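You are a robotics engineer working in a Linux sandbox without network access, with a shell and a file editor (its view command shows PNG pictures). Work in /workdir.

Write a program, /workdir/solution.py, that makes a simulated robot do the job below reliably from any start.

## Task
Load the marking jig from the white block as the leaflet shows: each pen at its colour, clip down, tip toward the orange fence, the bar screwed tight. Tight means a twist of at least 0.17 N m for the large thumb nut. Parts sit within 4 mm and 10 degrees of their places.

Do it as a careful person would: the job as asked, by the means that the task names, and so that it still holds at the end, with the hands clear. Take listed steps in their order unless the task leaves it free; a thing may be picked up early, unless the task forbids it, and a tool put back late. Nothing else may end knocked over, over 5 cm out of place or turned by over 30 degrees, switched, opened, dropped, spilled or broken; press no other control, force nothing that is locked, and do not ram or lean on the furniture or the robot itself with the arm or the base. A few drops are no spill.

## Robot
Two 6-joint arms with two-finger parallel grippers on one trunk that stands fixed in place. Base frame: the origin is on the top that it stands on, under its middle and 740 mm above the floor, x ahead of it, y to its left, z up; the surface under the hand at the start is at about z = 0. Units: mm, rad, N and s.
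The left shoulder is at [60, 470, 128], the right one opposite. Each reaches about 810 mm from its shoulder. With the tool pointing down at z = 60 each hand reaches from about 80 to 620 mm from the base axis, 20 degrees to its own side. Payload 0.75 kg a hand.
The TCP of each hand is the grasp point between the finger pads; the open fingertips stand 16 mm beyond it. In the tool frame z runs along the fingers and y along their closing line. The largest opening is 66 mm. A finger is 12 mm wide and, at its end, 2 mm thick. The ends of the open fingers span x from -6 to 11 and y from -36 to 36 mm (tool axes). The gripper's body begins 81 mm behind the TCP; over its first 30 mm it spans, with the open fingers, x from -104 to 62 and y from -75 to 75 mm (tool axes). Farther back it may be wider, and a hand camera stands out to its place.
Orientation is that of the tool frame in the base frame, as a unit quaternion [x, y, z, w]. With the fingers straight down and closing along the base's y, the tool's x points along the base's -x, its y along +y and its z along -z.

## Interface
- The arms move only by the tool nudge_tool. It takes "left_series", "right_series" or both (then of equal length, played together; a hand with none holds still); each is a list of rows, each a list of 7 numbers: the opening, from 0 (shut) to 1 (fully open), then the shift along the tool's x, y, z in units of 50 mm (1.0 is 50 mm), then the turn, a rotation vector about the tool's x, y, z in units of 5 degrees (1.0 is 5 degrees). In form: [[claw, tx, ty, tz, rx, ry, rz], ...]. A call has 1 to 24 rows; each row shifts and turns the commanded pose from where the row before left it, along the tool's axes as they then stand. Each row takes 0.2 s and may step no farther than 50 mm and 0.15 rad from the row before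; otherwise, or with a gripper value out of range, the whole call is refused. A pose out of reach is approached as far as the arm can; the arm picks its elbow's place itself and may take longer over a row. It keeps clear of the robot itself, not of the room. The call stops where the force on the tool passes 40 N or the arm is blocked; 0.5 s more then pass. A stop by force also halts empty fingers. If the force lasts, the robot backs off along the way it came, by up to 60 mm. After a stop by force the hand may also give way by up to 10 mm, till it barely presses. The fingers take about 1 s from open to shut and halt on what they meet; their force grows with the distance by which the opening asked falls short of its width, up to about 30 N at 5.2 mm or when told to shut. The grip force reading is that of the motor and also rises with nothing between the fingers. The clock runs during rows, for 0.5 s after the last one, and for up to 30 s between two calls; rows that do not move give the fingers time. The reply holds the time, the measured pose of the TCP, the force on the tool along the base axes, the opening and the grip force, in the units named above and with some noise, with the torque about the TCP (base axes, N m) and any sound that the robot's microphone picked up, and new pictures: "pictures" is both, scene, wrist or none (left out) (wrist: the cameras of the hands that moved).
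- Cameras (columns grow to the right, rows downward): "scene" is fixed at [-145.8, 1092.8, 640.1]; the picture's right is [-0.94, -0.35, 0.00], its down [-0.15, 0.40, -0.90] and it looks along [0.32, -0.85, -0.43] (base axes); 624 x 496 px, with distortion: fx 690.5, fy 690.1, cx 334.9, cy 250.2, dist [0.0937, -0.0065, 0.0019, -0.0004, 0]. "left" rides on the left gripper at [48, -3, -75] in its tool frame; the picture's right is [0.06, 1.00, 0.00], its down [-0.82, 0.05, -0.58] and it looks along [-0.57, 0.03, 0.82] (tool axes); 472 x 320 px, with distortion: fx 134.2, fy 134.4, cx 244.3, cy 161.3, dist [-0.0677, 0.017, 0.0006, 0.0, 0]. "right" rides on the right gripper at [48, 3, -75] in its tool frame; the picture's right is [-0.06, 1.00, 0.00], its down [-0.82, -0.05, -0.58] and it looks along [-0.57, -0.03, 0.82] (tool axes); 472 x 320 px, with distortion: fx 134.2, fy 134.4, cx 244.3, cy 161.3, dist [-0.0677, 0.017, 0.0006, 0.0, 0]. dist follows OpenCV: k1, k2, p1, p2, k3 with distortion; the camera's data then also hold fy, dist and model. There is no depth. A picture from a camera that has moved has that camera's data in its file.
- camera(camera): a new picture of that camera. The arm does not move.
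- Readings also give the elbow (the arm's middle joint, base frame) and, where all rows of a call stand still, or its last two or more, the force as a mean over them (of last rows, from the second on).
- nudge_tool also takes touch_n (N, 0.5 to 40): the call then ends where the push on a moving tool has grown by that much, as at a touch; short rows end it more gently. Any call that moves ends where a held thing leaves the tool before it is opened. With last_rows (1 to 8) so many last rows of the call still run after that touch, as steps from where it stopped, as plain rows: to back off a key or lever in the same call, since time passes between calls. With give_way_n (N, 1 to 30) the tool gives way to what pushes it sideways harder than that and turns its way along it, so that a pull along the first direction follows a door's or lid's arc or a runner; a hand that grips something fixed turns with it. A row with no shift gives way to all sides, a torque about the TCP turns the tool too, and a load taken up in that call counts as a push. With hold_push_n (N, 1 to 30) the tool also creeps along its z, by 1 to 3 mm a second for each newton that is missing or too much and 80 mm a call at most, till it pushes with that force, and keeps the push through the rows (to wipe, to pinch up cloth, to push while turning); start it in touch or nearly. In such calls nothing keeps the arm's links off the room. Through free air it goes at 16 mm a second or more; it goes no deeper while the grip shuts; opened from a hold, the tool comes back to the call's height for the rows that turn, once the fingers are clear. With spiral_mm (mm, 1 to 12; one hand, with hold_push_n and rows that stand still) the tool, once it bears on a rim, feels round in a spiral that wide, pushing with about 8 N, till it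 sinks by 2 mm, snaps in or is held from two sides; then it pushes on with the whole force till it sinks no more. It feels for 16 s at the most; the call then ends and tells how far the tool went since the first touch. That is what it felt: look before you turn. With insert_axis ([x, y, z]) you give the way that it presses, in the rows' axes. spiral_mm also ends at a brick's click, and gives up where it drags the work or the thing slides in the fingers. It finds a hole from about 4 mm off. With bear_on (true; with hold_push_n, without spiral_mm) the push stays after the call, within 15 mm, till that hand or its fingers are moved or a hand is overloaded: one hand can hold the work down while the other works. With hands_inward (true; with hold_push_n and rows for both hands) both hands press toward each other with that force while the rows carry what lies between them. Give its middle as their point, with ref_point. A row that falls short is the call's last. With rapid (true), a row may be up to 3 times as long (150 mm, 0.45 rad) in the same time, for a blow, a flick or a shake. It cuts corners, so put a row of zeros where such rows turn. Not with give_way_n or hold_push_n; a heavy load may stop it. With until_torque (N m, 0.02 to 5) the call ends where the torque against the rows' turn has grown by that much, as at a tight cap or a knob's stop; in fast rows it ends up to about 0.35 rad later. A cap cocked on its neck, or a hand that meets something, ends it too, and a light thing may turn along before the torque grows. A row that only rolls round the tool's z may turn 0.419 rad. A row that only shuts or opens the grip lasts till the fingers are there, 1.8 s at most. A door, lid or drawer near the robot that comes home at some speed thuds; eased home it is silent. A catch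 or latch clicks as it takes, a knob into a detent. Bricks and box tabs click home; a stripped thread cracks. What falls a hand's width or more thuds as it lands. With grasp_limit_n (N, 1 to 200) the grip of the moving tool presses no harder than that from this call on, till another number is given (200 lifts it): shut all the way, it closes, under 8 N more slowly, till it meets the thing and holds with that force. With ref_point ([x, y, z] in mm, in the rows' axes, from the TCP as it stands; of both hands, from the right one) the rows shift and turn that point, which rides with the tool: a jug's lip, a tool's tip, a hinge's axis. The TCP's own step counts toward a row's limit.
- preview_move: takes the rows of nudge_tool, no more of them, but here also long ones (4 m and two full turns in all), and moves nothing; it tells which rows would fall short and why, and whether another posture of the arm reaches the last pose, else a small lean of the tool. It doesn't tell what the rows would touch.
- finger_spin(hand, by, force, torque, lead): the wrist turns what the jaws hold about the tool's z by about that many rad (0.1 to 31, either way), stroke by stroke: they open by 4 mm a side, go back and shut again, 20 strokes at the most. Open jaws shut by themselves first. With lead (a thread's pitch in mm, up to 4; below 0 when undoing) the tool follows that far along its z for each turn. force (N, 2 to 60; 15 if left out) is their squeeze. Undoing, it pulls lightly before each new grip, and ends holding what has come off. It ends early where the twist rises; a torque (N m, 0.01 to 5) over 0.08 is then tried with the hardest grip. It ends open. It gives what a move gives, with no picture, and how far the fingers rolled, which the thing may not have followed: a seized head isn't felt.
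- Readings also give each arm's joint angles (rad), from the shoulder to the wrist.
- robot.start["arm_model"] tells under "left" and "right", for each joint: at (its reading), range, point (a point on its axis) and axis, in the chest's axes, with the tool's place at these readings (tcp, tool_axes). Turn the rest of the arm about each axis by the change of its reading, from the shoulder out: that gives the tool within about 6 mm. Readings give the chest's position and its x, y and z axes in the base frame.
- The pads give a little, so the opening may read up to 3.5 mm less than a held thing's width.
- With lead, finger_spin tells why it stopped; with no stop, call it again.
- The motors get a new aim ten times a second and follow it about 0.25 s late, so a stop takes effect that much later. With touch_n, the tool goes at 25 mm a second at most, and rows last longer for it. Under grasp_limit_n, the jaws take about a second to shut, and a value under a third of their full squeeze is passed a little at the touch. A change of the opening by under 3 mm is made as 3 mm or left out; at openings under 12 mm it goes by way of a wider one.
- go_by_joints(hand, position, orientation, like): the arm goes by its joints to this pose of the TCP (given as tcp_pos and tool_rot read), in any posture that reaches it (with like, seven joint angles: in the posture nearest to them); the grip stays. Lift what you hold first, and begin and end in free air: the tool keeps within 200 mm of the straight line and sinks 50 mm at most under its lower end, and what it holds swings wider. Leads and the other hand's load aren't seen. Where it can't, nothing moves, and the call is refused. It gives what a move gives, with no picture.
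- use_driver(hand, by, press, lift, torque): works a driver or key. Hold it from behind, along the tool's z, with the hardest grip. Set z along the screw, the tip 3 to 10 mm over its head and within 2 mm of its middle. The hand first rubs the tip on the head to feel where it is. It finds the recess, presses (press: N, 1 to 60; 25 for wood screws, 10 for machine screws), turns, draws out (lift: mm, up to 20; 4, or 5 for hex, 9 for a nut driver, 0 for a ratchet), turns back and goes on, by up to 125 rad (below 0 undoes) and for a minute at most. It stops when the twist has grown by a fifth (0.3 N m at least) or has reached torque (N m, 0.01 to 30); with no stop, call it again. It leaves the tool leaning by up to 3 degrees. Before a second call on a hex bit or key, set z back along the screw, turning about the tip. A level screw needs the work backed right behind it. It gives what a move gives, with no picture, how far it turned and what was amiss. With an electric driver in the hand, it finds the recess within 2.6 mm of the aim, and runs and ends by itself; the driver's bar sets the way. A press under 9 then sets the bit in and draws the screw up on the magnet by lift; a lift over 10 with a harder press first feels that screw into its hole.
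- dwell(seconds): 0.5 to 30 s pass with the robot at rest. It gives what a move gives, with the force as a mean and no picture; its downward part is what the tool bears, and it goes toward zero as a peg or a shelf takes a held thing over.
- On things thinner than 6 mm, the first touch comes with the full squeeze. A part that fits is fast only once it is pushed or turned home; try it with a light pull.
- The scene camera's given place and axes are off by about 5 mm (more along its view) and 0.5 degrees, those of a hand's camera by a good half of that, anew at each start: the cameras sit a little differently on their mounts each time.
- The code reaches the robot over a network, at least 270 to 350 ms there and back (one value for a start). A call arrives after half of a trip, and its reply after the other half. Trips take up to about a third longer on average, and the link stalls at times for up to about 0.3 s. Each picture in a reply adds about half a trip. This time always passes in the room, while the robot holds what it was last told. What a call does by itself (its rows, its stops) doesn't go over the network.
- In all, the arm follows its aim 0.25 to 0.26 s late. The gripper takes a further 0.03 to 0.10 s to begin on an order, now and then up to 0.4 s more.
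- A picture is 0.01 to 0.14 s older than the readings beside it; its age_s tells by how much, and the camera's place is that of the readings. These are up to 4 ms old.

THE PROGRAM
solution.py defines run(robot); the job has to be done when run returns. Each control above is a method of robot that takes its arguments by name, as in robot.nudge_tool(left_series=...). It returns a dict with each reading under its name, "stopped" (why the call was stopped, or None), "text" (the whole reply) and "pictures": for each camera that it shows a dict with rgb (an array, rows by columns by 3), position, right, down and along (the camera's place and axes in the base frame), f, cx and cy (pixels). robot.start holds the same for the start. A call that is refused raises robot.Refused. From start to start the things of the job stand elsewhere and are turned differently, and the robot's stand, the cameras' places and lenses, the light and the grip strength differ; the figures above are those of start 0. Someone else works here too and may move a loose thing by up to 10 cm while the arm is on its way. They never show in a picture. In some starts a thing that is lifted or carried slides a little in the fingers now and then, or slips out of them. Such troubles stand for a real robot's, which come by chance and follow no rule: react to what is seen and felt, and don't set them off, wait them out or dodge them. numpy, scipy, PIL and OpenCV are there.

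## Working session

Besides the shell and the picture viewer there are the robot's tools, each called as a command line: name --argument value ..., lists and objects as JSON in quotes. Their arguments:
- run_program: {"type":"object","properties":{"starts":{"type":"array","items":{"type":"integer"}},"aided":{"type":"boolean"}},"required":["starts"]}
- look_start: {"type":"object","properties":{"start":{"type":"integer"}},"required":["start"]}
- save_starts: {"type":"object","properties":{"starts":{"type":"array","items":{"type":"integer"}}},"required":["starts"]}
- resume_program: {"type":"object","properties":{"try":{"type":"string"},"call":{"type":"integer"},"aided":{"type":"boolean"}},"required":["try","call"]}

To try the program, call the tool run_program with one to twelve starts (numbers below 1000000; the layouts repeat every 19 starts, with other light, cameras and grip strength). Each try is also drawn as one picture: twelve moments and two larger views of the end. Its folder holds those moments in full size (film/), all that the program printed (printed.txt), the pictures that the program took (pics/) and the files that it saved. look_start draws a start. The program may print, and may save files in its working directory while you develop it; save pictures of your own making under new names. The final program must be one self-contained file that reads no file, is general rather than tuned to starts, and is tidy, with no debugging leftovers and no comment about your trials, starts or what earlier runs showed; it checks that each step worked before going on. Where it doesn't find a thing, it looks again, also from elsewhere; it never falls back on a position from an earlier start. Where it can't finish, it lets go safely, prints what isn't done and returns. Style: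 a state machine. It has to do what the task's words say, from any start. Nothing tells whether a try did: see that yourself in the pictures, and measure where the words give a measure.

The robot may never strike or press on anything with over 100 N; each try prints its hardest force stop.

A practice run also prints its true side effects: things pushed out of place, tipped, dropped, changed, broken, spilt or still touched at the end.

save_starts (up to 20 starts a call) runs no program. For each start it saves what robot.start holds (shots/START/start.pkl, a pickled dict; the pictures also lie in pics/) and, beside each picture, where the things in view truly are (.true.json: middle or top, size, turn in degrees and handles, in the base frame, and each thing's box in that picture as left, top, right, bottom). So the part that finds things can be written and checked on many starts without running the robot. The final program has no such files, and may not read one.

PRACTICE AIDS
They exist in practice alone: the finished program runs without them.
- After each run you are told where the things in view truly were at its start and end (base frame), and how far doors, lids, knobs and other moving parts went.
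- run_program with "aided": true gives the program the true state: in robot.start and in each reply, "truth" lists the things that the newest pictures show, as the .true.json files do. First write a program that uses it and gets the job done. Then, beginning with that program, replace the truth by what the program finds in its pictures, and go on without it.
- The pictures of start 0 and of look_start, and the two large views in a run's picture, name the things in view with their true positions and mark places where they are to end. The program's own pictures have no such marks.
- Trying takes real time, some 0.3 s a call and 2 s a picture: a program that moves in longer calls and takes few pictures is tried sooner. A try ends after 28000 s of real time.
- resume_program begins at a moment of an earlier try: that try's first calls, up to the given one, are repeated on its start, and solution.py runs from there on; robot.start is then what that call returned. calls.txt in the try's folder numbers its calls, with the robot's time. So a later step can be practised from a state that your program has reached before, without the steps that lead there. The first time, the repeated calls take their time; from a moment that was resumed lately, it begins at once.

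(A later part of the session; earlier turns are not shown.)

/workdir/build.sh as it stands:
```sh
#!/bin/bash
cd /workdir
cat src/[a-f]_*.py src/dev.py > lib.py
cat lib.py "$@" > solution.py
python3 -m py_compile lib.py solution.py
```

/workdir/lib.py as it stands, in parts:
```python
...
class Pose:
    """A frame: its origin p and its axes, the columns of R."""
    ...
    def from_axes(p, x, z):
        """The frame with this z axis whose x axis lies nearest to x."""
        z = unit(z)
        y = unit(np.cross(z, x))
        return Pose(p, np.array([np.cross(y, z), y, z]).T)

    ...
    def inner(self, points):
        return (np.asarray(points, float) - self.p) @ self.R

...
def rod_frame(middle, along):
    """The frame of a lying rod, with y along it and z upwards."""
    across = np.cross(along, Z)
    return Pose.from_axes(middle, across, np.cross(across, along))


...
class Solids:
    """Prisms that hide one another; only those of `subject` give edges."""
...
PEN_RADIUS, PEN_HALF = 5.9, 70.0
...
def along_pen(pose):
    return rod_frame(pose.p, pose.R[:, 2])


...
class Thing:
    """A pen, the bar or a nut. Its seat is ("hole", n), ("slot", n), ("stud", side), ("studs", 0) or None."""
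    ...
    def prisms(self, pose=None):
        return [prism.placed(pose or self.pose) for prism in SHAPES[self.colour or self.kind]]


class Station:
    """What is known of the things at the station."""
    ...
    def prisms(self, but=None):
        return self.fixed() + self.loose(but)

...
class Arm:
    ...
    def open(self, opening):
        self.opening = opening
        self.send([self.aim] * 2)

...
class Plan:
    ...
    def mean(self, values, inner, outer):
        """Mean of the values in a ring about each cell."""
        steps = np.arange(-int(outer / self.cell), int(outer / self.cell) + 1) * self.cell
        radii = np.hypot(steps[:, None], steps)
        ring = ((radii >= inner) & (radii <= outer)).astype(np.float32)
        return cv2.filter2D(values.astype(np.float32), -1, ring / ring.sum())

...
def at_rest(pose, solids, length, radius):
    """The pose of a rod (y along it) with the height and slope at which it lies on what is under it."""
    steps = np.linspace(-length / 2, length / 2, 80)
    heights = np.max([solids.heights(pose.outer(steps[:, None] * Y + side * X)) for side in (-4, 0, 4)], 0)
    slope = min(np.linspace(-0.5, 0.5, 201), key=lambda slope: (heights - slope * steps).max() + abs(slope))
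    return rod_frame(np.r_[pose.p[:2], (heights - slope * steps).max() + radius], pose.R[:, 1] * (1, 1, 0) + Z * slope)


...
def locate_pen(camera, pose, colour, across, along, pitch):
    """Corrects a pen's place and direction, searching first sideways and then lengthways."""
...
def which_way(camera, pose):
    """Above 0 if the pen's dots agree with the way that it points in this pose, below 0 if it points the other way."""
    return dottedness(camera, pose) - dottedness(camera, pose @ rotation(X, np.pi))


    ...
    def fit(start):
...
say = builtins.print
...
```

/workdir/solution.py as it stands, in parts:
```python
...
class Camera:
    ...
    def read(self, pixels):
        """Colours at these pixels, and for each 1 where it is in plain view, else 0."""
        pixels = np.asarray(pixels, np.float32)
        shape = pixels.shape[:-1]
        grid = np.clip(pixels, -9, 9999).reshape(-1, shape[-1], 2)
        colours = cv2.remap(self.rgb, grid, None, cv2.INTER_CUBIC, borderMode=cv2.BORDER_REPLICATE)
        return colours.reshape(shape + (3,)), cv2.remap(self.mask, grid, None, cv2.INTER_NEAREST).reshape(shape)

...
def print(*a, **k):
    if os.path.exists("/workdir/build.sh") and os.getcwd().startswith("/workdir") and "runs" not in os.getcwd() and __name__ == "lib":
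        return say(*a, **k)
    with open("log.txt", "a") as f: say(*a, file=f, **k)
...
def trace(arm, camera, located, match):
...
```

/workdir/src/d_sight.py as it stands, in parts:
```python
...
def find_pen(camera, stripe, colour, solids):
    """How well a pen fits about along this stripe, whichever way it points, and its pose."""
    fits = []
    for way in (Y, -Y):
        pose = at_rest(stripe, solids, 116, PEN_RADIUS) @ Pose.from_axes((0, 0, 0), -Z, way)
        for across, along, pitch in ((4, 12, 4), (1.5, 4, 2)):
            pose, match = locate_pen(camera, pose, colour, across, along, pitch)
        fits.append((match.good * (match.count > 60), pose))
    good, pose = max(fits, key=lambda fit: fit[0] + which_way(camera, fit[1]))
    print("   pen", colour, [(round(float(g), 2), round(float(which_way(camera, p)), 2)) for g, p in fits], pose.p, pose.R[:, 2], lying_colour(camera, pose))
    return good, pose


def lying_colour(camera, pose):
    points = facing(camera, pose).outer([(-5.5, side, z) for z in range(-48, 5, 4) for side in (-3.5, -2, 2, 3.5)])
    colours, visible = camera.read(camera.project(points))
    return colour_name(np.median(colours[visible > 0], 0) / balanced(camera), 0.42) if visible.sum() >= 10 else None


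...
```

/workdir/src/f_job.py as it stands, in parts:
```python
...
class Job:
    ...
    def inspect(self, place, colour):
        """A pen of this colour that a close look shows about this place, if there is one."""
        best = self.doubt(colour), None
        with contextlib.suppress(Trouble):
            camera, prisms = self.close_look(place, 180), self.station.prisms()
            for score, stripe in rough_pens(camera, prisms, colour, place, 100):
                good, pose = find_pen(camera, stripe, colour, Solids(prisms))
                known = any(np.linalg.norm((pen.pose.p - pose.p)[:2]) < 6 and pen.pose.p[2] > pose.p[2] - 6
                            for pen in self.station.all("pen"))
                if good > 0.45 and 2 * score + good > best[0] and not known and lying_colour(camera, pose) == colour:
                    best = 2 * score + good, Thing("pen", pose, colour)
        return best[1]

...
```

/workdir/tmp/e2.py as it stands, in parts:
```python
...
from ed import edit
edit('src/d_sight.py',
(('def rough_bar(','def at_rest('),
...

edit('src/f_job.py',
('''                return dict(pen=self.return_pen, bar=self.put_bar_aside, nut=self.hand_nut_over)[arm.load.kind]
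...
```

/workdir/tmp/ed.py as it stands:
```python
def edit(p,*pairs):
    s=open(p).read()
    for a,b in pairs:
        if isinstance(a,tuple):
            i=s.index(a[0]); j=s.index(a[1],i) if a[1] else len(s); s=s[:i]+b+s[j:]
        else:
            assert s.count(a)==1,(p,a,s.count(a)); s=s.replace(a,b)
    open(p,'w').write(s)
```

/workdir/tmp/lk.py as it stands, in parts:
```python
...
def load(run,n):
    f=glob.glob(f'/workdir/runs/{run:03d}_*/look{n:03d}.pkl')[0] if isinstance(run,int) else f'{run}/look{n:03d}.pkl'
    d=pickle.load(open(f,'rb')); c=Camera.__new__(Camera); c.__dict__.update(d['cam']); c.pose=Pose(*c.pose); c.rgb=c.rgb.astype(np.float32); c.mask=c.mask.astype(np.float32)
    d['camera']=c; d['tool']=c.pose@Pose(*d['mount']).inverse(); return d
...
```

```bash
cd /workdir && cat > tmp/t14.py <<'EOF'
import sys,re; sys.path.insert(0,'/workdir/tmp')
from lk import *
import lib
lib.print=lambda *a,**k: None
def find_pen2(camera, stripe, colour, solids):
    fits = []
    for way, along in itertools.product((Y, -Y), (0, -12, 12)):
        pose = at_rest(stripe @ Pose(along * Y), solids, 116, PEN_RADIUS) @ Pose.from_axes((0, 0, 0), -Z, way)
        for spreads in ((4, 12 if along == 0 else 5, 4), (1.5, 4, 2)):
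            pose, match = locate_pen(camera, pose, colour, *spreads)
        fits.append((match.good * (match.count > 60), pose))
    return max(fits, key=lambda fit: fit[0] + which_way(camera, fit[1]))
E=[]
for d in sorted(glob.glob('/workdir/runs/03[0-6]_*')):
    n=None
    for l in open(d+'/log.txt'):
        m=re.match(r'look (\d+) ',l)
        if m: n=int(m[1])
        m=re.match(r'   pen (\w+) \[(.*?)\] \[([-\d. e+]*)\] \[([-\d. e+]*)\]',l)
        if not m: continue
        gs=[float(x) for x in re.findall(r'\d\.\d+',m[2])]
        if max(gs)<0.55: continue
        D=load(d,n); st=Station(); st.strip=D['strip']
        p=np.array(m[3].split(),float); ax=np.array(m[4].split(),float)
        st.things=[Thing(k,Pose(q,R),col,seat) for k,q,R,col,seat in D['things'] if seat or k!='pen']
        T=[t for t in D['truth'] if 'thick' in t['name']]
        if not T: continue
        t=min(T,key=lambda t:np.linalg.norm(t['centre']-p))
        if np.linalg.norm(t['centre']-p)>25: continue
        s=''; e=[]
        for f in (find_pen,find_pen2):
            good,pose=f(D['camera'],rod_frame(p,ax),m[1],Solids(st.prisms()))
            err=along_pen(pose).inner(t['centre']); e.append(abs(err[1]))
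            s+=f" | {good:.2f} w{which_way(D['camera'],pose):.2f} {err.round()}"
        E.append(e)
        if max(e)>3.5: say(d[-11:],n,m[1],s)
E=np.array(E); say(len(E),(E>4).sum(0),(E>8).sum(0),E.mean(0))
EOF
timeout 570 python3 tmp/t14.py
```

```text
030_start86 75 grey  | 0.60 w0.19 [ 1. 17. -2.] | 0.60 w0.19 [ 1. 17. -2.]
030_start86 77 grey  | 0.51 w0.05 [ -4. -18. -13.] | 0.58 w0.20 [ -2.   3. -12.]
030_start86 96 grey  | 0.59 w-0.14 [  6.   1. -12.] | 0.52 w0.14 [ -9.  -6. -15.]
030_start87 98 grey  | 0.69 w0.27 [  4.   4. -10.] | 0.69 w0.27 [  4.   4. -10.]
030_start87 99 grey  | 0.53 w0.09 [-9.  9. -1.] | 0.53 w0.09 [-9.  9. -1.]
030_start87 100 grey  | 0.70 w0.06 [  7. -18. -10.] | 0.63 w0.41 [  7.  -1. -11.]
030_start87 129 grey  | 0.62 w0.13 [13. 10. -6.] | 0.69 w0.15 [14.  9. -9.]
030_start87 133 grey  | 0.60 w0.27 [-3. 16. -8.] | 0.53 w0.37 [ -5.   5. -10.]
033_start86 18 grey  | 0.65 w0.15 [ 1.  0. 10.] | 0.63 w0.20 [  1. -11.   7.]
033_start86 18 grey  | 0.69 w-0.03 [ -4. -12.   5.] | 0.69 w-0.03 [ -4. -12.   5.]
033_start86 19 grey  | 0.65 w0.21 [ 2. -6.  5.] | 0.62 w0.26 [ 2.  1. -0.]
033_start86 20 grey  | 0.65 w0.14 [  2. -17.  -1.] | 0.73 w0.36 [ 2.  1. -1.]
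033_start86 21 grey  | 0.58 w0.07 [ -0. -17.   1.] | 0.65 w0.34 [ 2.  0. -0.]
033_start86 42 grey  | 0.69 w-0.03 [ -4. -12.   4.] | 0.69 w-0.03 [ -4. -12.   4.]
033_start86 43 grey  | 0.48 w0.22 [-0. -7.  4.] | 0.43 w0.30 [  1. -11.   2.]
033_start86 44 grey  | 0.59 w0.16 [ 1. -0.  0.] | 0.66 w0.11 [  3. -15.  -4.]
033_start86 55 grey  | 0.62 w0.01 [ 4.  7. -0.] | 0.66 w-0.03 [ -4. -13.   5.]
36_start110 36 blue  | 0.72 w0.28 [ 0. 15.  2.] | 0.72 w0.28 [ 0. 15.  2.]
36_start110 37 blue  | 0.65 w0.29 [ 0. 14.  0.] | 0.68 w0.40 [ 1. -1. -5.]
36_start110 38 blue  | 0.67 w0.30 [ 0. 15.  1.] | 0.78 w0.49 [ 0. -1. -2.]
36_start110 44 blue  | 0.70 w0.31 [ 0. 14.  1.] | 0.75 w0.41 [ 1. -1. -3.]
67 [18 13] [14 10] [4.03 2.77]
```

```bash
cd /workdir && python3 - <<'EOF'
import sys; sys.path.insert(0,'tmp')
from ed import edit
edit('src/d_sight.py',
(('''    for way in (Y, -Y):
        pose = at_rest(stripe''','''        fits.append((match.good * (match.count > 60)'''),
'''    for way, shift in itertools.product((Y, -Y), (0, -12, 12)):
        pose = at_rest(stripe @ Pose(shift * Y), solids, 116, PEN_RADIUS) @ Pose.from_axes((0, 0, 0), -Z, way)
        for across, along, pitch in ((4, 5 if shift else 12, 4), (1.5, 4, 2)):
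            pose, match = locate_pen(camera, pose, colour, across, along, pitch)
'''))
edit('src/f_job.py',
('''                if good > 0.45 and 2 * score + good > best[0] and not known and lying_colour(camera, pose) == colour:
                    best = 2 * score + good, Thing("pen", pose, colour)
''','''                clearness = 2 * score + good + which_way(camera, pose) - 0.2
                if good > 0.45 and clearness > best[0] and not known and lying_colour(camera, pose) == colour:
                    best = clearness, Thing("pen", pose, colour)
'''))
EOF
./build.sh
```

```text
(no output)
```

run_program --starts '[108,110,114,115,116,117,118,119,120,121,122,123]' --aided true

```text
start 108: the program ran to its end; ended at 1231 s after 576 calls; force stops 0; side effects: none; picture: runs/037_start108/film.png
truly, at the start (base frame, mm): thick pen middle [301.0, 231.0, 76.0], turned 8.0 degrees; thick pen middle [259.0, 280.0, 76.0], turned -14.0 degrees; thick pen middle [385.0, 230.0, 76.0], turned 20.0 degrees; thick pen middle [385.0, 279.0, 76.0], turned 0.0 degrees; thick pen middle [259.0, 231.0, 76.0], turned -6.0 degrees; thick pen middle [301.0, 279.0, 76.0], turned 12.0 degrees; thick pen middle [427.0, 232.0, 76.0], turned -18.0 degrees; thick pen middle [343.0, 231.0, 76.0], turned 5.0 degrees; thick pen middle [427.0, 279.0, 76.0], turned 16.0 degrees; thick pen middle [343.0, 280.0, 76.0], turned -9.0 degrees; clamp bar middle [460.0, 0.0, 22.0], turned -90.0 degrees; large thumb nut middle [449.0, -262.0, 8.0], turned 58.0 degrees; large thumb nut middle [91.0, -237.0, 8.0], turned 84.0 degrees; leaflet middle [606.0, -22.0, 133.0], turned -88.0 degrees; ink refill middle [304.0, -386.0, 52.0], turned -90.0 degrees;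 ink refill middle [254.0, -386.0, 52.0], turned -90.0 degrees
truly, at the end (base frame, mm): thick pen middle [313.0, 117.0, 27.0], turned -90.0 degrees; thick pen middle [312.0, 65.0, 27.0], turned -90.0 degrees; thick pen middle [313.0, 91.0, 27.0], turned 90.0 degrees; thick pen middle [313.0, 13.0, 27.0], turned -90.0 degrees; thick pen middle [313.0, 39.0, 27.0], turned 90.0 degrees; thick pen middle [314.0, -39.0, 27.0], turned -90.0 degrees; thick pen middle [312.0, -13.0, 27.0], turned 90.0 degrees; thick pen middle [312.0, -65.0, 27.0], turned 90.0 degrees; thick pen middle [313.0, -117.0, 27.0], turned -90.0 degrees; thick pen middle [313.0, -91.0, 27.0], turned -90.0 degrees; clamp bar middle [348.0, 1.0, 41.0], turned -90.0 degrees; large thumb nut middle [347.0, -147.0, 55.0], turned 35.0 degrees; large thumb nut middle [347.0, 147.0, 55.0], turned -90.0 degrees; ink refill middle [254.0, -386.0, 52.0], turned -90.0 degrees; ink refill middle [304.0, -386.0, 52.0], turned -90.0 degrees; ink refill middle [354.0, -386.0, 52.0], turned -90.0 degrees
The jig is loaded.

start 110: the program ran to its end; ended at 1219 s after 600 calls; force stops 0; side effects: none; picture: runs/037_start110/film.png
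truly, at the start (base frame, mm): thick pen middle [301.0, 231.0, 76.0], turned 8.0 degrees; thick pen middle [259.0, 280.0, 76.0], turned -14.0 degrees; thick pen middle [385.0, 230.0, 76.0], turned 20.0 degrees; thick pen middle [385.0, 279.0, 76.0], turned 0.0 degrees; thick pen middle [259.0, 231.0, 76.0], turned -6.0 degrees; thick pen middle [301.0, 279.0, 76.0], turned 12.0 degrees; thick pen middle [427.0, 232.0, 76.0], turned -18.0 degrees; thick pen middle [343.0, 231.0, 76.0], turned 5.0 degrees; thick pen middle [427.0, 278.0, 76.0], turned 16.0 degrees; thick pen middle [343.0, 279.0, 76.0], turned -9.0 degrees; clamp bar middle [448.0, 48.0, 22.0], turned -96.0 degrees; large thumb nut middle [191.0, -94.0, 8.0], turned 44.0 degrees; large thumb nut middle [116.0, -291.0, 8.0], turned -1.0 degrees; pen grip middle [405.0, -445.0, 33.0], turned -70.0 degrees; ink refill middle [404.0, -386.0, 52.0], turned -90.0 degrees; pen grip middle [355.0, -445.0, 33.0], turned -90.0 degrees
truly, at the end (base frame, mm): thick pen middle [313.0, 117.0, 27.0], turned -90.0 degrees; thick pen middle [311.0, 65.0, 27.0], turned -90.0 degrees; thick pen middle [312.0, 91.0, 27.0], turned 90.0 degrees; thick pen middle [314.0, 13.0, 27.0], turned 90.0 degrees; thick pen middle [313.0, 39.0, 27.0], turned 90.0 degrees; thick pen middle [312.0, -39.0, 27.0], turned 90.0 degrees; thick pen middle [312.0, -13.0, 27.0], turned -90.0 degrees; thick pen middle [310.0, -65.0, 27.0], turned -90.0 degrees; thick pen middle [311.0, -117.0, 27.0], turned 90.0 degrees; thick pen middle [313.0, -91.0, 27.0], turned -90.0 degrees; clamp bar middle [346.0, 0.0, 41.0], turned -90.0 degrees; large thumb nut middle [347.0, -147.0, 55.0], turned 21.0 degrees; large thumb nut middle [347.0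, 147.0, 55.0], turned 178.0 degrees; pen grip middle [255.0, -445.0, 33.0], turned -80.0 degrees; pen grip middle [305.0, -445.0, 33.0], turned -60.0 degrees; ink refill middle [404.0, -386.0, 52.0], turned -90.0 degrees
lift_nut: the nut is no longer there
The jig is loaded.

start 114: the program ran to its end; ended at 1178 s after 551 calls; force stops 0; side effects: none; picture: runs/037_start114/film.png
truly, at the start (base frame, mm): thick pen middle [251.0, 281.0, 76.0], turned 8.0 degrees; thick pen middle [209.0, 330.0, 76.0], turned -14.0 degrees; thick pen middle [335.0, 280.0, 76.0], turned 20.0 degrees; thick pen middle [335.0, 329.0, 76.0], turned 0.0 degrees; thick pen middle [209.0, 281.0, 76.0], turned -6.0 degrees; thick pen middle [251.0, 329.0, 76.0], turned 12.0 degrees; thick pen middle [377.0, 282.0, 76.0], turned -18.0 degrees; thick pen middle [293.0, 281.0, 76.0], turned 5.0 degrees; thick pen middle [377.0, 328.0, 76.0], turned 16.0 degrees; thick pen middle [293.0, 329.0, 76.0], turned -9.0 degrees; clamp bar middle [403.0, 45.0, 22.0], turned -90.0 degrees; large thumb nut middle [395.0, -204.0, 8.0], turned 79.0 degrees; large thumb nut middle [155.0, -211.0, 8.0], turned 26.0 degrees; pen grip middle [355.0, -395.0, 33.0], turned -70.0 degrees; ink refill middle [354.0, -336.0, 52.0], turned -90.0 degrees; pen grip middle [305.0, -395.0, 33.0], turned -90.0 degrees
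truly, at the end (base frame, mm): thick pen middle [263.0, 167.0, 27.0], turned 90.0 degrees; thick pen middle [264.0, 115.0, 27.0], turned 90.0 degrees; thick pen middle [263.0, 141.0, 27.0], turned -90.0 degrees; thick pen middle [263.0, 63.0, 27.0], turned 90.0 degrees; thick pen middle [263.0, 89.0, 27.0], turned 90.0 degrees; thick pen middle [263.0, 11.0, 27.0], turned 90.0 degrees; thick pen middle [262.0, 37.0, 27.0], turned -90.0 degrees; thick pen middle [262.0, -15.0, 27.0], turned -90.0 degrees; thick pen middle [263.0, -67.0, 27.0], turned -90.0 degrees; thick pen middle [264.0, -41.0, 27.0], turned -90.0 degrees; clamp bar middle [296.0, 50.0, 41.0], turned -90.0 degrees; large thumb nut middle [297.0, 197.0, 55.0], turned -93.0 degrees; large thumb nut middle [297.0, -97.0, 55.0], turned 3.0 degrees; ink refill middle [254.0, -336.0, 52.0], turned -90.0 degrees; ink refill middle [304.0, -336.0, 52.0], turned -90.0 degrees; pen grip middle [205.0, -395.0, 33.0], turned -80.0 degrees
The jig is loaded.

start 115: the program ran to its end; ended at 1200 s after 581 calls; force stops 0; side effects: none; picture: runs/037_start115/film.png
truly, at the start (base frame, mm): thick pen middle [301.0, 231.0, 76.0], turned 8.0 degrees; thick pen middle [259.0, 280.0, 76.0], turned -14.0 degrees; thick pen middle [385.0, 230.0, 76.0], turned 20.0 degrees; thick pen middle [385.0, 279.0, 76.0], turned 0.0 degrees; thick pen middle [259.0, 231.0, 76.0], turned -6.0 degrees; thick pen middle [301.0, 279.0, 76.0], turned 12.0 degrees; thick pen middle [427.0, 232.0, 76.0], turned -18.0 degrees; thick pen middle [343.0, 231.0, 76.0], turned 5.0 degrees; thick pen middle [427.0, 278.0, 76.0], turned 16.0 degrees; thick pen middle [343.0, 279.0, 76.0], turned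 -9.0 degrees; clamp bar middle [460.0, 0.0, 22.0], turned -90.0 degrees; large thumb nut middle [417.0, -150.0, 8.0], turned -87.0 degrees; large thumb nut middle [230.0, -281.0, 8.0], turned 86.0 degrees; leaflet middle [586.0, 13.0, 133.0], turned -91.0 degrees; ink refill middle [304.0, -386.0, 52.0], turned -90.0 degrees; ink refill middle [254.0, -386.0, 52.0], turned -90.0 degrees
truly, at the end (base frame, mm): thick pen middle [313.0, 117.0, 27.0], turned -90.0 degrees; thick pen middle [312.0, 65.0, 27.0], turned 90.0 degrees; thick pen middle [312.0, 91.0, 27.0], turned 90.0 degrees; thick pen middle [313.0, 13.0, 27.0], turned -90.0 degrees; thick pen middle [312.0, 39.0, 27.0], turned 90.0 degrees; thick pen middle [313.0, -39.0, 27.0], turned 90.0 degrees; thick pen middle [312.0, -13.0, 27.0], turned -90.0 degrees; thick pen middle [314.0, -65.0, 27.0], turned -90.0 degrees; thick pen middle [311.0, -117.0, 27.0], turned -90.0 degrees; thick pen middle [312.0, -91.0, 27.0], turned -90.0 degrees; clamp bar middle [348.0, 1.0, 41.0], turned -90.0 degrees; large thumb nut middle [347.0, 147.0, 55.0], turned -134.0 degrees; large thumb nut middle [347.0, -147.0, 55.0], turned 62.0 degrees; ink refill middle [254.0, -386.0, 52.0], turned -90.0 degrees; ink refill middle [304.0, -386.0, 52.0], turned -90.0 degrees; ink refill middle [354.0, -386.0, 52.0], turned -90.0 degrees
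The jig is loaded.

start 116: the program ran to its end; ended at 1182 s after 562 calls; force stops 0; side effects: none; picture: runs/037_start116/film.png
truly, at the start (base frame, mm): thick pen middle [301.0, 331.0, 76.0], turned 8.0 degrees; thick pen middle [259.0, 380.0, 76.0], turned -14.0 degrees; thick pen middle [385.0, 330.0, 76.0], turned 20.0 degrees; thick pen middle [385.0, 379.0, 76.0], turned 0.0 degrees; thick pen middle [259.0, 331.0, 76.0], turned -6.0 degrees; thick pen middle [301.0, 379.0, 76.0], turned 12.0 degrees; thick pen middle [427.0, 332.0, 76.0], turned -18.0 degrees; thick pen middle [343.0, 331.0, 76.0], turned 5.0 degrees; thick pen middle [427.0, 378.0, 76.0], turned 16.0 degrees; thick pen middle [343.0, 379.0, 76.0], turned -9.0 degrees; clamp bar middle [460.0, 100.0, 22.0], turned -90.0 degrees; large thumb nut middle [94.0, -58.0, 8.0], turned -146.0 degrees; large thumb nut middle [194.0, 86.0, 8.0], turned -110.0 degrees; pen grip middle [405.0, -345.0, 33.0], turned -70.0 degrees; pen grip middle [355.0, -345.0, 33.0], turned -90.0 degrees; pen grip middle [305.0, -345.0, 33.0], turned -60.0 degrees
truly, at the end (base frame, mm): thick pen middle [313.0, 217.0, 27.0], turned 90.0 degrees; thick pen middle [314.0, 165.0, 27.0], turned 90.0 degrees; thick pen middle [312.0, 191.0, 27.0], turned 90.0 degrees; thick pen middle [314.0, 113.0, 27.0], turned -90.0 degrees; thick pen middle [313.0, 139.0, 27.0], turned 90.0 degrees; thick pen middle [313.0, 61.0, 27.0], turned 90.0 degrees; thick pen middle [313.0, 87.0, 27.0], turned -90.0 degrees; thick pen middle [312.0, 35.0, 27.0], turned 90.0 degrees; thick pen middle [313.0, -17.0, 27.0], turned 90.0 degrees; thick pen middle [312.0, 9.0, 27.0], turned -90.0 degrees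; clamp bar middle [348.0, 99.0, 41.0], turned -90.0 degrees; large thumb nut middle [347.0, -47.0, 55.0], turned -165.0 degrees; large thumb nut middle [347.0, 247.0, 55.0], turned -131.0 degrees; ink refill middle [304.0, -286.0, 52.0], turned -90.0 degrees; ink refill middle [354.0, -286.0, 52.0], turned -90.0 degrees; pen grip middle [255.0, -345.0, 33.0], turned -80.0 degrees
The jig is loaded.

start 117: the program ran to its end; ended at 1248 s after 594 calls; force stops 0; side effects: none; picture: runs/037_start117/film.png
truly, at the start (base frame, mm): thick pen middle [301.0, 231.0, 76.0], turned 8.0 degrees; thick pen middle [259.0, 280.0, 76.0], turned -14.0 degrees; thick pen middle [385.0, 230.0, 76.0], turned 20.0 degrees; thick pen middle [385.0, 279.0, 76.0], turned 0.0 degrees; thick pen middle [259.0, 231.0, 76.0], turned -6.0 degrees; thick pen middle [301.0, 279.0, 76.0], turned 12.0 degrees; thick pen middle [427.0, 232.0, 76.0], turned -18.0 degrees; thick pen middle [343.0, 231.0, 76.0], turned 5.0 degrees; thick pen middle [427.0, 278.0, 76.0], turned 16.0 degrees; thick pen middle [343.0, 279.0, 76.0], turned -9.0 degrees; clamp bar middle [460.0, 0.0, 22.0], turned -90.0 degrees; large thumb nut middle [310.0, -217.0, 16.0], turned -152.0 degrees; large thumb nut middle [111.0, -116.0, 8.0], turned 168.0 degrees; pen grip middle [405.0, -445.0, 33.0], turned -70.0 degrees; ink refill middle [404.0, -386.0, 52.0], turned -90.0 degrees; pen grip middle [355.0, -445.0, 33.0], turned -90.0 degrees
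truly, at the end (base frame, mm): thick pen middle [313.0, 117.0, 27.0], turned -90.0 degrees; thick pen middle [313.0, 65.0, 27.0], turned 90.0 degrees; thick pen middle [314.0, 91.0, 27.0], turned 90.0 degrees; thick pen middle [313.0, 13.0, 27.0], turned -90.0 degrees; thick pen middle [313.0, 39.0, 27.0], turned 90.0 degrees; thick pen middle [312.0, -39.0, 27.0], turned 90.0 degrees; thick pen middle [314.0, -13.0, 27.0], turned -90.0 degrees; thick pen middle [312.0, -65.0, 27.0], turned -90.0 degrees; thick pen middle [314.0, -117.0, 27.0], turned -90.0 degrees; thick pen middle [314.0, -91.0, 27.0], turned -90.0 degrees; clamp bar middle [347.0, 1.0, 41.0], turned -90.0 degrees; large thumb nut middle [347.0, -147.0, 55.0], turned -172.0 degrees; large thumb nut middle [347.0, 147.0, 55.0], turned -36.0 degrees; ink refill middle [354.0, -386.0, 52.0], turned -90.0 degrees; pen grip middle [255.0, -445.0, 33.0], turned -80.0 degrees; pen grip middle [305.0, -445.0, 33.0], turned -60.0 degrees
The jig is loaded.

start 118: the program ran to its end; ended at 1244 s after 604 calls; force stops 0; side effects: none; picture: runs/037_start118/film.png
truly, at the start (base frame, mm): thick pen middle [301.0, 331.0, 76.0], turned 8.0 degrees; thick pen middle [259.0, 380.0, 76.0], turned -14.0 degrees; thick pen middle [385.0, 330.0, 76.0], turned 20.0 degrees; thick pen middle [385.0, 379.0, 76.0], turned 0.0 degrees; thick pen middle [259.0, 331.0, 76.0], turned -6.0 degrees; thick pen middle [301.0, 379.0, 76.0], turned 12.0 degrees; thick pen middle [427.0, 332.0, 76.0], turned -18.0 degrees; thick pen middle [343.0, 331.0, 76.0], turned 5.0 degrees; thick pen middle [427.0, 378.0, 76.0], turned 16.0 degrees; thick pen middle [343.0, 379.0, 76.0], turned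 -9.0 degrees; clamp bar middle [453.0, -39.0, 20.0], turned -89.0 degrees; large thumb nut middle [208.0, -156.0, 8.0], turned 30.0 degrees; large thumb nut middle [239.0, -207.0, 8.0], turned 109.0 degrees; pen grip middle [405.0, -345.0, 33.0], turned -70.0 degrees; pen grip middle [355.0, -345.0, 33.0], turned -90.0 degrees; pen grip middle [305.0, -345.0, 33.0], turned -60.0 degrees
truly, at the end (base frame, mm): thick pen middle [312.0, 217.0, 27.0], turned 90.0 degrees; thick pen middle [313.0, 165.0, 27.0], turned 90.0 degrees; thick pen middle [313.0, 191.0, 27.0], turned 90.0 degrees; thick pen middle [313.0, 113.0, 27.0], turned 90.0 degrees; thick pen middle [313.0, 139.0, 27.0], turned 90.0 degrees; thick pen middle [312.0, 61.0, 27.0], turned -90.0 degrees; thick pen middle [313.0, 87.0, 27.0], turned 90.0 degrees; thick pen middle [313.0, 35.0, 27.0], turned -90.0 degrees; thick pen middle [313.0, -17.0, 27.0], turned -90.0 degrees; thick pen middle [313.0, 9.0, 27.0], turned 90.0 degrees; clamp bar middle [347.0, 99.0, 41.0], turned -90.0 degrees; large thumb nut middle [347.0, 247.0, 55.0], turned 9.0 degrees; large thumb nut middle [347.0, -47.0, 55.0], turned 116.0 degrees; ink refill middle [254.0, -286.0, 52.0], turned -90.0 degrees; pen grip middle [255.0, -345.0, 33.0], turned -80.0 degrees; pen grip middle [305.0, -345.0, 33.0], turned -60.0 degrees
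set_nut: the nut has slid in the fingers
The jig is loaded.

start 119: the program ran to its end; ended at 1224 s after 580 calls; force stops 0; side effects: none; picture: runs/037_start119/film.png
truly, at the start (base frame, mm): thick pen middle [251.0, 281.0, 76.0], turned 8.0 degrees; thick pen middle [209.0, 330.0, 76.0], turned -14.0 degrees; thick pen middle [335.0, 280.0, 76.0], turned 20.0 degrees; thick pen middle [335.0, 329.0, 76.0], turned 0.0 degrees; thick pen middle [209.0, 281.0, 76.0], turned -6.0 degrees; thick pen middle [251.0, 329.0, 76.0], turned 12.0 degrees; thick pen middle [377.0, 282.0, 76.0], turned -18.0 degrees; thick pen middle [293.0, 281.0, 76.0], turned 5.0 degrees; thick pen middle [377.0, 328.0, 76.0], turned 16.0 degrees; thick pen middle [293.0, 329.0, 76.0], turned -9.0 degrees; clamp bar middle [375.0, 67.0, 20.0], turned -81.0 degrees; large thumb nut middle [402.0, -142.0, 8.0], turned -86.0 degrees; large thumb nut middle [107.0, 81.0, 8.0], turned -75.0 degrees; pen grip middle [355.0, -395.0, 33.0], turned -70.0 degrees; ink refill middle [354.0, -336.0, 52.0], turned -90.0 degrees; pen grip middle [305.0, -395.0, 33.0], turned -90.0 degrees
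truly, at the end (base frame, mm): thick pen middle [263.0, 167.0, 27.0], turned 90.0 degrees; thick pen middle [263.0, 115.0, 27.0], turned 90.0 degrees; thick pen middle [262.0, 141.0, 27.0], turned -90.0 degrees; thick pen middle [264.0, 63.0, 27.0], turned 90.0 degrees; thick pen middle [262.0, 89.0, 27.0], turned 90.0 degrees; thick pen middle [262.0, 11.0, 27.0], turned 90.0 degrees; thick pen middle [263.0, 37.0, 27.0], turned -90.0 degrees; thick pen middle [263.0, -15.0, 27.0], turned -90.0 degrees; thick pen middle [262.0, -67.0, 27.0], turned 90.0 degrees; thick pen middle [261.0, -41.0, 27.0], turned 90.0 degrees; clamp bar middle [296.0, 50.0, 41.0], turned -90.0 degrees; large thumb nut middle [297.0, -97.0, 55.0], turned -105.0 degrees; large thumb nut middle [297.0, 197.0, 55.0], turned 86.0 degrees; ink refill middle [204.0, -336.0, 52.0], turned -90.0 degrees; ink refill middle [254.0, -336.0, 52.0], turned -90.0 degrees; ink refill middle [304.0, -336.0, 52.0], turned -90.0 degrees
set_nut: the nut has slid in the fingers
The jig is loaded.

start 120: the program ran to its end; ended at 1173 s after 566 calls; force stops 0; side effects: none; picture: runs/037_start120/film.png
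truly, at the start (base frame, mm): thick pen middle [301.0, 231.0, 76.0], turned 8.0 degrees; thick pen middle [259.0, 280.0, 76.0], turned -14.0 degrees; thick pen middle [385.0, 230.0, 76.0], turned 20.0 degrees; thick pen middle [385.0, 279.0, 76.0], turned 0.0 degrees; thick pen middle [259.0, 231.0, 76.0], turned -6.0 degrees; thick pen middle [301.0, 279.0, 76.0], turned 12.0 degrees; thick pen middle [427.0, 232.0, 76.0], turned -18.0 degrees; thick pen middle [343.0, 231.0, 76.0], turned 5.0 degrees; thick pen middle [427.0, 278.0, 76.0], turned 16.0 degrees; thick pen middle [343.0, 279.0, 76.0], turned -9.0 degrees; clamp bar middle [467.0, -4.0, 22.0], turned -89.0 degrees; large thumb nut middle [152.0, -278.0, 8.0], turned 91.0 degrees; large thumb nut middle [241.0, -184.0, 8.0], turned -145.0 degrees; pen grip middle [405.0, -445.0, 33.0], turned -70.0 degrees; ink refill middle [404.0, -386.0, 52.0], turned -90.0 degrees; pen grip middle [355.0, -445.0, 33.0], turned -90.0 degrees
truly, at the end (base frame, mm): thick pen middle [314.0, 117.0, 27.0], turned 90.0 degrees; thick pen middle [312.0, 65.0, 27.0], turned 90.0 degrees; thick pen middle [313.0, 91.0, 27.0], turned 90.0 degrees; thick pen middle [314.0, 13.0, 27.0], turned -90.0 degrees; thick pen middle [313.0, 39.0, 27.0], turned 90.0 degrees; thick pen middle [314.0, -39.0, 27.0], turned 90.0 degrees; thick pen middle [313.0, -13.0, 27.0], turned -90.0 degrees; thick pen middle [313.0, -65.0, 27.0], turned -90.0 degrees; thick pen middle [314.0, -117.0, 27.0], turned -90.0 degrees; thick pen middle [314.0, -91.0, 27.0], turned 90.0 degrees; clamp bar middle [347.0, 0.0, 41.0], turned -90.0 degrees; large thumb nut middle [347.0, -147.0, 55.0], turned 43.0 degrees; large thumb nut middle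 [347.0, 147.0, 55.0], turned 58.0 degrees; ink refill middle [254.0, -386.0, 52.0], turned -90.0 degrees; ink refill middle [304.0, -386.0, 52.0], turned -90.0 degrees; ink refill middle [354.0, -386.0, 52.0], turned -90.0 degrees
The jig is loaded.

start 121: the program ran to its end; ended at 1161 s after 544 calls; force stops 0; side effects: none; picture: runs/037_start121/film.png
truly, at the start (base frame, mm): thick pen middle [301.0, 231.0, 76.0], turned 8.0 degrees; thick pen middle [259.0, 280.0, 76.0], turned -14.0 degrees; thick pen middle [385.0, 230.0, 76.0], turned 20.0 degrees; thick pen middle [385.0, 279.0, 76.0], turned 0.0 degrees; thick pen middle [259.0, 231.0, 76.0], turned -6.0 degrees; thick pen middle [301.0, 279.0, 76.0], turned 12.0 degrees; thick pen middle [427.0, 232.0, 76.0], turned -18.0 degrees; thick pen middle [343.0, 231.0, 76.0], turned 5.0 degrees; thick pen middle [427.0, 279.0, 76.0], turned 16.0 degrees; thick pen middle [343.0, 280.0, 76.0], turned -9.0 degrees; clamp bar middle [448.0, -37.0, 22.0], turned -84.0 degrees; large thumb nut middle [167.0, -69.0, 8.0], turned -143.0 degrees; large thumb nut middle [201.0, -178.0, 8.0], turned -126.0 degrees; leaflet middle [598.0, 55.0, 133.0], turned -92.0 degrees; ink refill middle [304.0, -386.0, 52.0], turned -90.0 degrees; ink refill middle [254.0, -386.0, 52.0], turned -90.0 degrees
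truly, at the end (base frame, mm): thick pen middle [312.0, 117.0, 27.0], turned 90.0 degrees; thick pen middle [313.0, 65.0, 27.0], turned -90.0 degrees; thick pen middle [313.0, 91.0, 27.0], turned -90.0 degrees; thick pen middle [313.0, 13.0, 27.0], turned 90.0 degrees; thick pen middle [313.0, 39.0, 27.0], turned -90.0 degrees; thick pen middle [314.0, -39.0, 27.0], turned -90.0 degrees; thick pen middle [313.0, -13.0, 27.0], turned 90.0 degrees; thick pen middle [313.0, -65.0, 27.0], turned -90.0 degrees; thick pen middle [313.0, -117.0, 27.0], turned 90.0 degrees; thick pen middle [314.0, -91.0, 27.0], turned -90.0 degrees; clamp bar middle [346.0, 1.0, 41.0], turned -90.0 degrees; large thumb nut middle [347.0, 147.0, 55.0], turned -163.0 degrees; large thumb nut middle [347.0, -147.0, 55.0], turned -147.0 degrees; ink refill middle [254.0, -386.0, 52.0], turned -90.0 degrees; ink refill middle [304.0, -386.0, 52.0], turned -90.0 degrees; ink refill middle [354.0, -386.0, 52.0], turned -90.0 degrees
The jig is loaded.

start 122: the program ran to its end; ended at 1312 s after 624 calls; force stops 0; side effects: none; picture: runs/037_start122/film.png
truly, at the start (base frame, mm): thick pen middle [251.0, 231.0, 76.0], turned 8.0 degrees; thick pen middle [209.0, 280.0, 76.0], turned -14.0 degrees; thick pen middle [335.0, 230.0, 76.0], turned 20.0 degrees; thick pen middle [335.0, 279.0, 76.0], turned 0.0 degrees; thick pen middle [209.0, 231.0, 76.0], turned -6.0 degrees; thick pen middle [251.0, 279.0, 76.0], turned 12.0 degrees; thick pen middle [377.0, 232.0, 76.0], turned -18.0 degrees; thick pen middle [293.0, 231.0, 76.0], turned 5.0 degrees; thick pen middle [377.0, 278.0, 76.0], turned 16.0 degrees; thick pen middle [293.0, 279.0, 76.0],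 turned -9.0 degrees; clamp bar middle [378.0, 17.0, 15.0], turned 95.0 degrees; large thumb nut middle [355.0, -283.0, 8.0], turned -174.0 degrees; large thumb nut middle [184.0, -273.0, 8.0], turned -99.0 degrees; leaflet middle [550.0, 23.0, 133.0], turned -88.0 degrees; ink refill middle [304.0, -386.0, 52.0], turned -90.0 degrees; ink refill middle [254.0, -386.0, 52.0], turned -90.0 degrees
truly, at the end (base frame, mm): thick pen middle [262.0, 117.0, 27.0], turned -90.0 degrees; thick pen middle [264.0, 65.0, 27.0], turned 90.0 degrees; thick pen middle [264.0, 91.0, 27.0], turned -90.0 degrees; thick pen middle [262.0, 13.0, 27.0], turned 90.0 degrees; thick pen middle [262.0, 39.0, 27.0], turned 90.0 degrees; thick pen middle [263.0, -39.0, 27.0], turned 90.0 degrees; thick pen middle [262.0, -13.0, 27.0], turned -90.0 degrees; thick pen middle [261.0, -65.0, 27.0], turned -90.0 degrees; thick pen middle [261.0, -117.0, 27.0], turned -90.0 degrees; thick pen middle [262.0, -91.0, 27.0], turned 90.0 degrees; clamp bar middle [296.0, 0.0, 41.0], turned 90.0 degrees; large thumb nut middle [297.0, -147.0, 55.0], turned 165.0 degrees; large thumb nut middle [297.0, 147.0, 55.0], turned -108.0 degrees; pen grip middle [205.0, -445.0, 33.0], turned -80.0 degrees; pen grip middle [255.0, -445.0, 33.0], turned -60.0 degrees; ink refill middle [354.0, -386.0, 52.0], turned -90.0 degrees
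lift_nut: the nut is no longer there
The jig is loaded.

start 123: the program ran to its end; ended at 1317 s after 640 calls; force stops 0; side effects: none; picture: runs/037_start123/film.png
truly, at the start (base frame, mm): thick pen middle [301.0, 231.0, 76.0], turned 8.0 degrees; thick pen middle [259.0, 280.0, 76.0], turned -14.0 degrees; thick pen middle [385.0, 230.0, 76.0], turned 20.0 degrees; thick pen middle [385.0, 279.0, 76.0], turned 0.0 degrees; thick pen middle [259.0, 231.0, 76.0], turned -6.0 degrees; thick pen middle [301.0, 279.0, 76.0], turned 12.0 degrees; thick pen middle [427.0, 232.0, 76.0], turned -18.0 degrees; thick pen middle [343.0, 231.0, 76.0], turned 5.0 degrees; thick pen middle [427.0, 278.0, 76.0], turned 16.0 degrees; thick pen middle [343.0, 279.0, 76.0], turned -9.0 degrees; clamp bar middle [460.0, 0.0, 22.0], turned -90.0 degrees; large thumb nut middle [120.0, -136.0, 8.0], turned 171.0 degrees; large thumb nut middle [135.0, -292.0, 8.0], turned -152.0 degrees; leaflet middle [588.0, -17.0, 133.0], turned -91.0 degrees; ink refill middle [304.0, -386.0, 52.0], turned -90.0 degrees; ink refill middle [254.0, -386.0, 52.0], turned -90.0 degrees
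truly, at the end (base frame, mm): thick pen middle [313.0, 117.0, 27.0], turned 90.0 degrees; thick pen middle [313.0, 65.0, 27.0], turned 90.0 degrees; thick pen middle [312.0, 91.0, 27.0], turned 90.0 degrees; thick pen middle [311.0, 13.0, 27.0], turned 90.0 degrees; thick pen middle [313.0, 39.0, 27.0], turned 90.0 degrees; thick pen middle [313.0, -39.0, 27.0], turned 90.0 degrees; thick pen middle [313.0, -13.0, 27.0], turned 90.0 degrees; thick pen middle [313.0, -65.0, 27.0], turned -90.0 degrees; thick pen middle [311.0, -117.0, 27.0], turned 90.0 degrees; thick pen middle [314.0, -91.0, 27.0], turned 90.0 degrees; clamp bar middle [346.0, -1.0, 41.0], turned -90.0 degrees; large thumb nut middle [347.0, 147.0, 55.0], turned -4.0 degrees; large thumb nut middle [347.0, -147.0, 55.0], turned -176.0 degrees; ink refill middle [254.0, -386.0, 52.0], turned -90.0 degrees; ink refill middle [304.0, -386.0, 52.0], turned -90.0 degrees; ink refill middle [354.0, -386.0, 52.0], turned -90.0 degrees
The jig is loaded.
```

```bash
cd /workdir && cat > final.py <<'EOF'
"""Builds the final solution.py: the sources without trace calls and debug prints."""
import glob, re, ast, sys
text = "".join(open(f).read() for f in sorted(glob.glob("/workdir/src/[a-f]_*.py")))
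lines = [l for l in text.split("\n") if not re.match(r'\s*(trace(_\w+)?\(|print\("   )', l)]
text = "\n".join(lines)
ast.parse(text)
open(sys.argv[1], "w").write(text)
EOF
python3 final.py tmp/final.py && wc tmp/final.py && awk 'length>120{print FILENAME":"FNR": "length}' src/[a-f]_*.py | wc -l && awk 'length>120{print FNR": "length}' tmp/final.py | wc -l; cat > tmp/lint.py <<'EOF'
import ast,re,sys,collections
src=open(sys.argv[1]).read(); tree=ast.parse(src)
names=collections.Counter(); attrs=collections.Counter()
for n in ast.walk(tree):
    if isinstance(n,ast.Name) and isinstance(n.ctx,ast.Load): names[n.id]+=1
    if isinstance(n,ast.Attribute) and isinstance(n.ctx,ast.Load): attrs[n.attr]+=1
for n in tree.body:
    if isinstance(n,(ast.FunctionDef,ast.ClassDef)) and not names[n.name]: print('unused',n.name)
    if isinstance(n,ast.Assign):
        for t in ast.walk(n):
            if isinstance(t,ast.Name) and isinstance(t.ctx,ast.Store) and not names[t.id]: print('unused const',t.id)
    if isinstance(n,(ast.Import,ast.ImportFrom)):
        for a in n.names:
            if not names[(a.asname or a.name)]: print('unused import',a.name)
for c in ast.walk(tree):
    if isinstance(c,ast.ClassDef):
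        for f in c.body:
            if isinstance(f,ast.FunctionDef) and not f.name.startswith('__') and not attrs[f.name]: print('unused method',c.name,f.name)
    if isinstance(c,ast.Attribute) and isinstance(c.ctx,ast.Store) and not attrs[c.attr]: print('unused attr',c.attr,c.lineno)
    if isinstance(c,ast.FunctionDef):
        st={n.id for n in ast.walk(c) if isinstance(n,ast.Name) and isinstance(n.ctx,ast.Store)}|{a.arg for a in c.args.args}
        ld={n.id for n in ast.walk(c) if isinstance(n,ast.Name) and isinstance(n.ctx,ast.Load)}
        for v in st-ld-{'_','self'}: print('unused var',c.name,v)
import builtins
defined={n.id for n in ast.walk(tree) if isinstance(n,ast.Name) and isinstance(n.ctx,ast.Store)}|{n.name for n in ast.walk(tree) if isinstance(n,(ast.FunctionDef,ast.ClassDef))}|{a.arg for n in ast.walk(tree) if isinstance(n,ast.arguments) for a in n.args+[x for x in (n.vararg,n.kwarg) if x]}|{(a.asname or a.name) for n in ast.walk(tree) if isinstance(n,(ast.Import,ast.ImportFrom)) for a in n.names}|{n.name for n in ast.walk(tree) if isinstance(n,ast.ExceptHandler)}
print('undefined',set(names)-defined-set(dir(builtins)))
print('no docstring',[n.name for n in ast.walk(tree) if isinstance(n,(ast.FunctionDef,ast.ClassDef)) and not ast.get_docstring(n) and n.end_lineno-n.lineno>5 and not n.name.startswith('__')])
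EOF
python3 tmp/lint.py tmp/final.py; grep -n '.\{121,\}' src/[a-f]_*.py | grep -v 'print("   ' | cut -c1-200
```

```text
  2450  15257 124033 tmp/final.py
37
32
unused run
undefined {'force'}
no docstring ['distort', 'note', 'fit', 'run', 'decide', 'find_station', 'lift_pen', 'lay_pen', 'lift_stray', 'lay_bar', 'clear']
src/a_geometry.py:233:        return offsets, np.where(self.contrast.any(1)[:, None], signed, np.linalg.norm(steps, axis=2)) / np.sqrt(3) * reads[1][1]
src/b_station.py:65:            post(0, 0, 5.6, (-58.7, -55.7), "chrome", "none", 8), post(0, 0, 5.4, (50.5, PEN_HALF), "chrome", sides=8, taper=0.25)]
src/b_station.py:69:BAR = [box((-9.8, 9.8), (-159.6, 159.6), (-5.6, 6), "bar")] + [post(0, y, 3.5, (6, 6.1), "hole", "top", 8) for y in (BAR_HOLE, -BAR_HOLE)]
src/c_arm.py:18:                           (22, 27, -57), (20, 28, -69), (0, 28, -85), (-25, 0, -85), (-25.3, 3, -58), (-25.3, 6.7, -50)])
src/c_arm.py:33:FINGER_POINTS = np.vstack([lattice([(-1, 0, 16), (9, 0, 16), (9, 2, 16), (-1, 2, 16), (18, 25, -34), (-20, 22, -36)], 7),
src/c_arm.py:36:                         block_points((-108, -50), (-21, 21), (-95, -138)), block_points((-30, 30), (-30, 30), (-110, -225))])
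src/c_arm.py:368:                needed = np.min([room + 0.15 * np.linalg.norm(there - end, axis=1) for room, end in zip(spare, ends)], 0)
src/c_arm.py:419:        self.note(self.call("go_by_joints", hand=self.side, position=tool.p.tolist(), like=np.insert(self.aim, 2, 0).tolist(),
src/d_sight.py:53:            flat = eye + (prism.corners - eye) * (eye - self.points[0, 0])[2] / np.maximum(eye[2] - prism.corners[:, 2:], 10)
src/d_sight.py:89:    points = np.array([HOLES[hole] + Z * BLOCK_TOP + radius * heading(angle) for radius in (1, 2.5, 4) for angle in range(12)])
src/d_sight.py:103:    score = plan.roundness(plan.colours.mean(-1), PEN_RADIUS) * (np.linalg.norm(plan.points[..., :2] - (x, y), axis=-1) < 9)
src/d_sight.py:109:    rings = np.array([[middle + radius * heading(angle * DEG) for angle in range(360)] for radius in np.arange(7.2, 9.4, 0.3)])
src/d_sight.py:231:    """How far along itself the bar lies from this pose, by the hole and end next to the camera; None if they do not show."""
src/d_sight.py:269:        rows += [(-radius * np.cos(a), radius * np.sin(a), z, np.sin(a), np.cos(a), 0, sign) for a in np.linspace(-width, width, count)]
src/d_sight.py:297:    """Corrects the pose of a pen that may have slid in the fingers: most likely outward, else, unless sure, in any way."""
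src/d_sight.py:302:    fits = [fit_pen(camera, start, colour, (2, 0.4, 2), (0.4, 1 if sure else 2.5), reach) for start in starts for reach in (0, 12)]
src/d_sight.py:332:    plan = Plan(camera, 20, (middle[0] - span, min(middle[0] + span, 505)), (max(middle[1] - span, -360), middle[1] + span), 1.5)
src/d_sight.py:383:    for prism in others + [box((300, 478), (-140, 140), (15, 16), "white"), box((300, 456), (205, 305), (47, 48), "white")]:
src/e_grips.py:82:    """The arm, the grip and the opening that take the bar: if possible deep and near its middle; None if there are none."""
src/e_grips.py:108:    steps = [step for step in steps if arm.ease(pose.moved(step)) > 0.02 and roomy(obstacles, 30, pose.moved(step + Z * 6))]
src/e_grips.py:111:    return max(steps, key=lambda step: sum(np.minimum(obstacles.clearance(line + share * step), 12).mean() for share in (0.4, 0.7, 1)))
src/e_grips.py:115:    """Where the held bar is laid, and the tool's pose for it; held on edge, it is leant to fall flat where there is room."""
src/e_grips.py:142:            options += [(cost - 2 * min(ease, 0.4) - opening / 10, arm, pose, opening, straight) for opening in (44, 36, 32)]
src/e_grips.py:178:        options.append((abs(shift) / 12 + abs(slant - 20) / 15 + abs(lean) / 12 - 8 * handy, arm, (way, shift, slant * DEG, lean * DEG)))
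src/e_grips.py:195:        outline = [heading(angle) * along + heading(angle + np.pi / 2) * across for along in range(-80, 81, 20) for across in (-25, 0, 25)]
src/e_grips.py:201:                options.append((min(ease, 0.2) + np.clip(taker.ease(grasp, grasp.moved(Z * 40)), -0.3, 0.4), pose, grasp))
src/f_job.py:88:        return [place for place in rough_nuts(camera) if leaflet.clearance(np.linspace(place, camera.pose.p, 50)).min() > -5]
src/f_job.py:253:            score, pose, camera = max(((*rough_bar(camera, station.prisms(), 20), camera) for camera in views), key=lambda bar: bar[0])
src/f_job.py:269:        """Takes the pens in the leaflet's order. A stray or missing pen comes first, unless that has failed again and again."""
src/f_job.py:507:        flat, edgeways = (locate_bar(camera, poses, others) for poses in (guesses, [guess @ ON_EDGE for guess in guesses]))
src/f_job.py:578:            pose, match = locate_thing(camera, BAR, start, others, own_spread(start, (0.6, 0.3, 0.8), (0.9, 0.5, 0.6)), 12)
src/f_job.py:770:                free = arm.roll(2.8 - sign * start, 0.4 if nut.pose.p[2] > NUT_HOME_Z + 1.2 else 0.12, until_torque=SNUG_TWIST)
```

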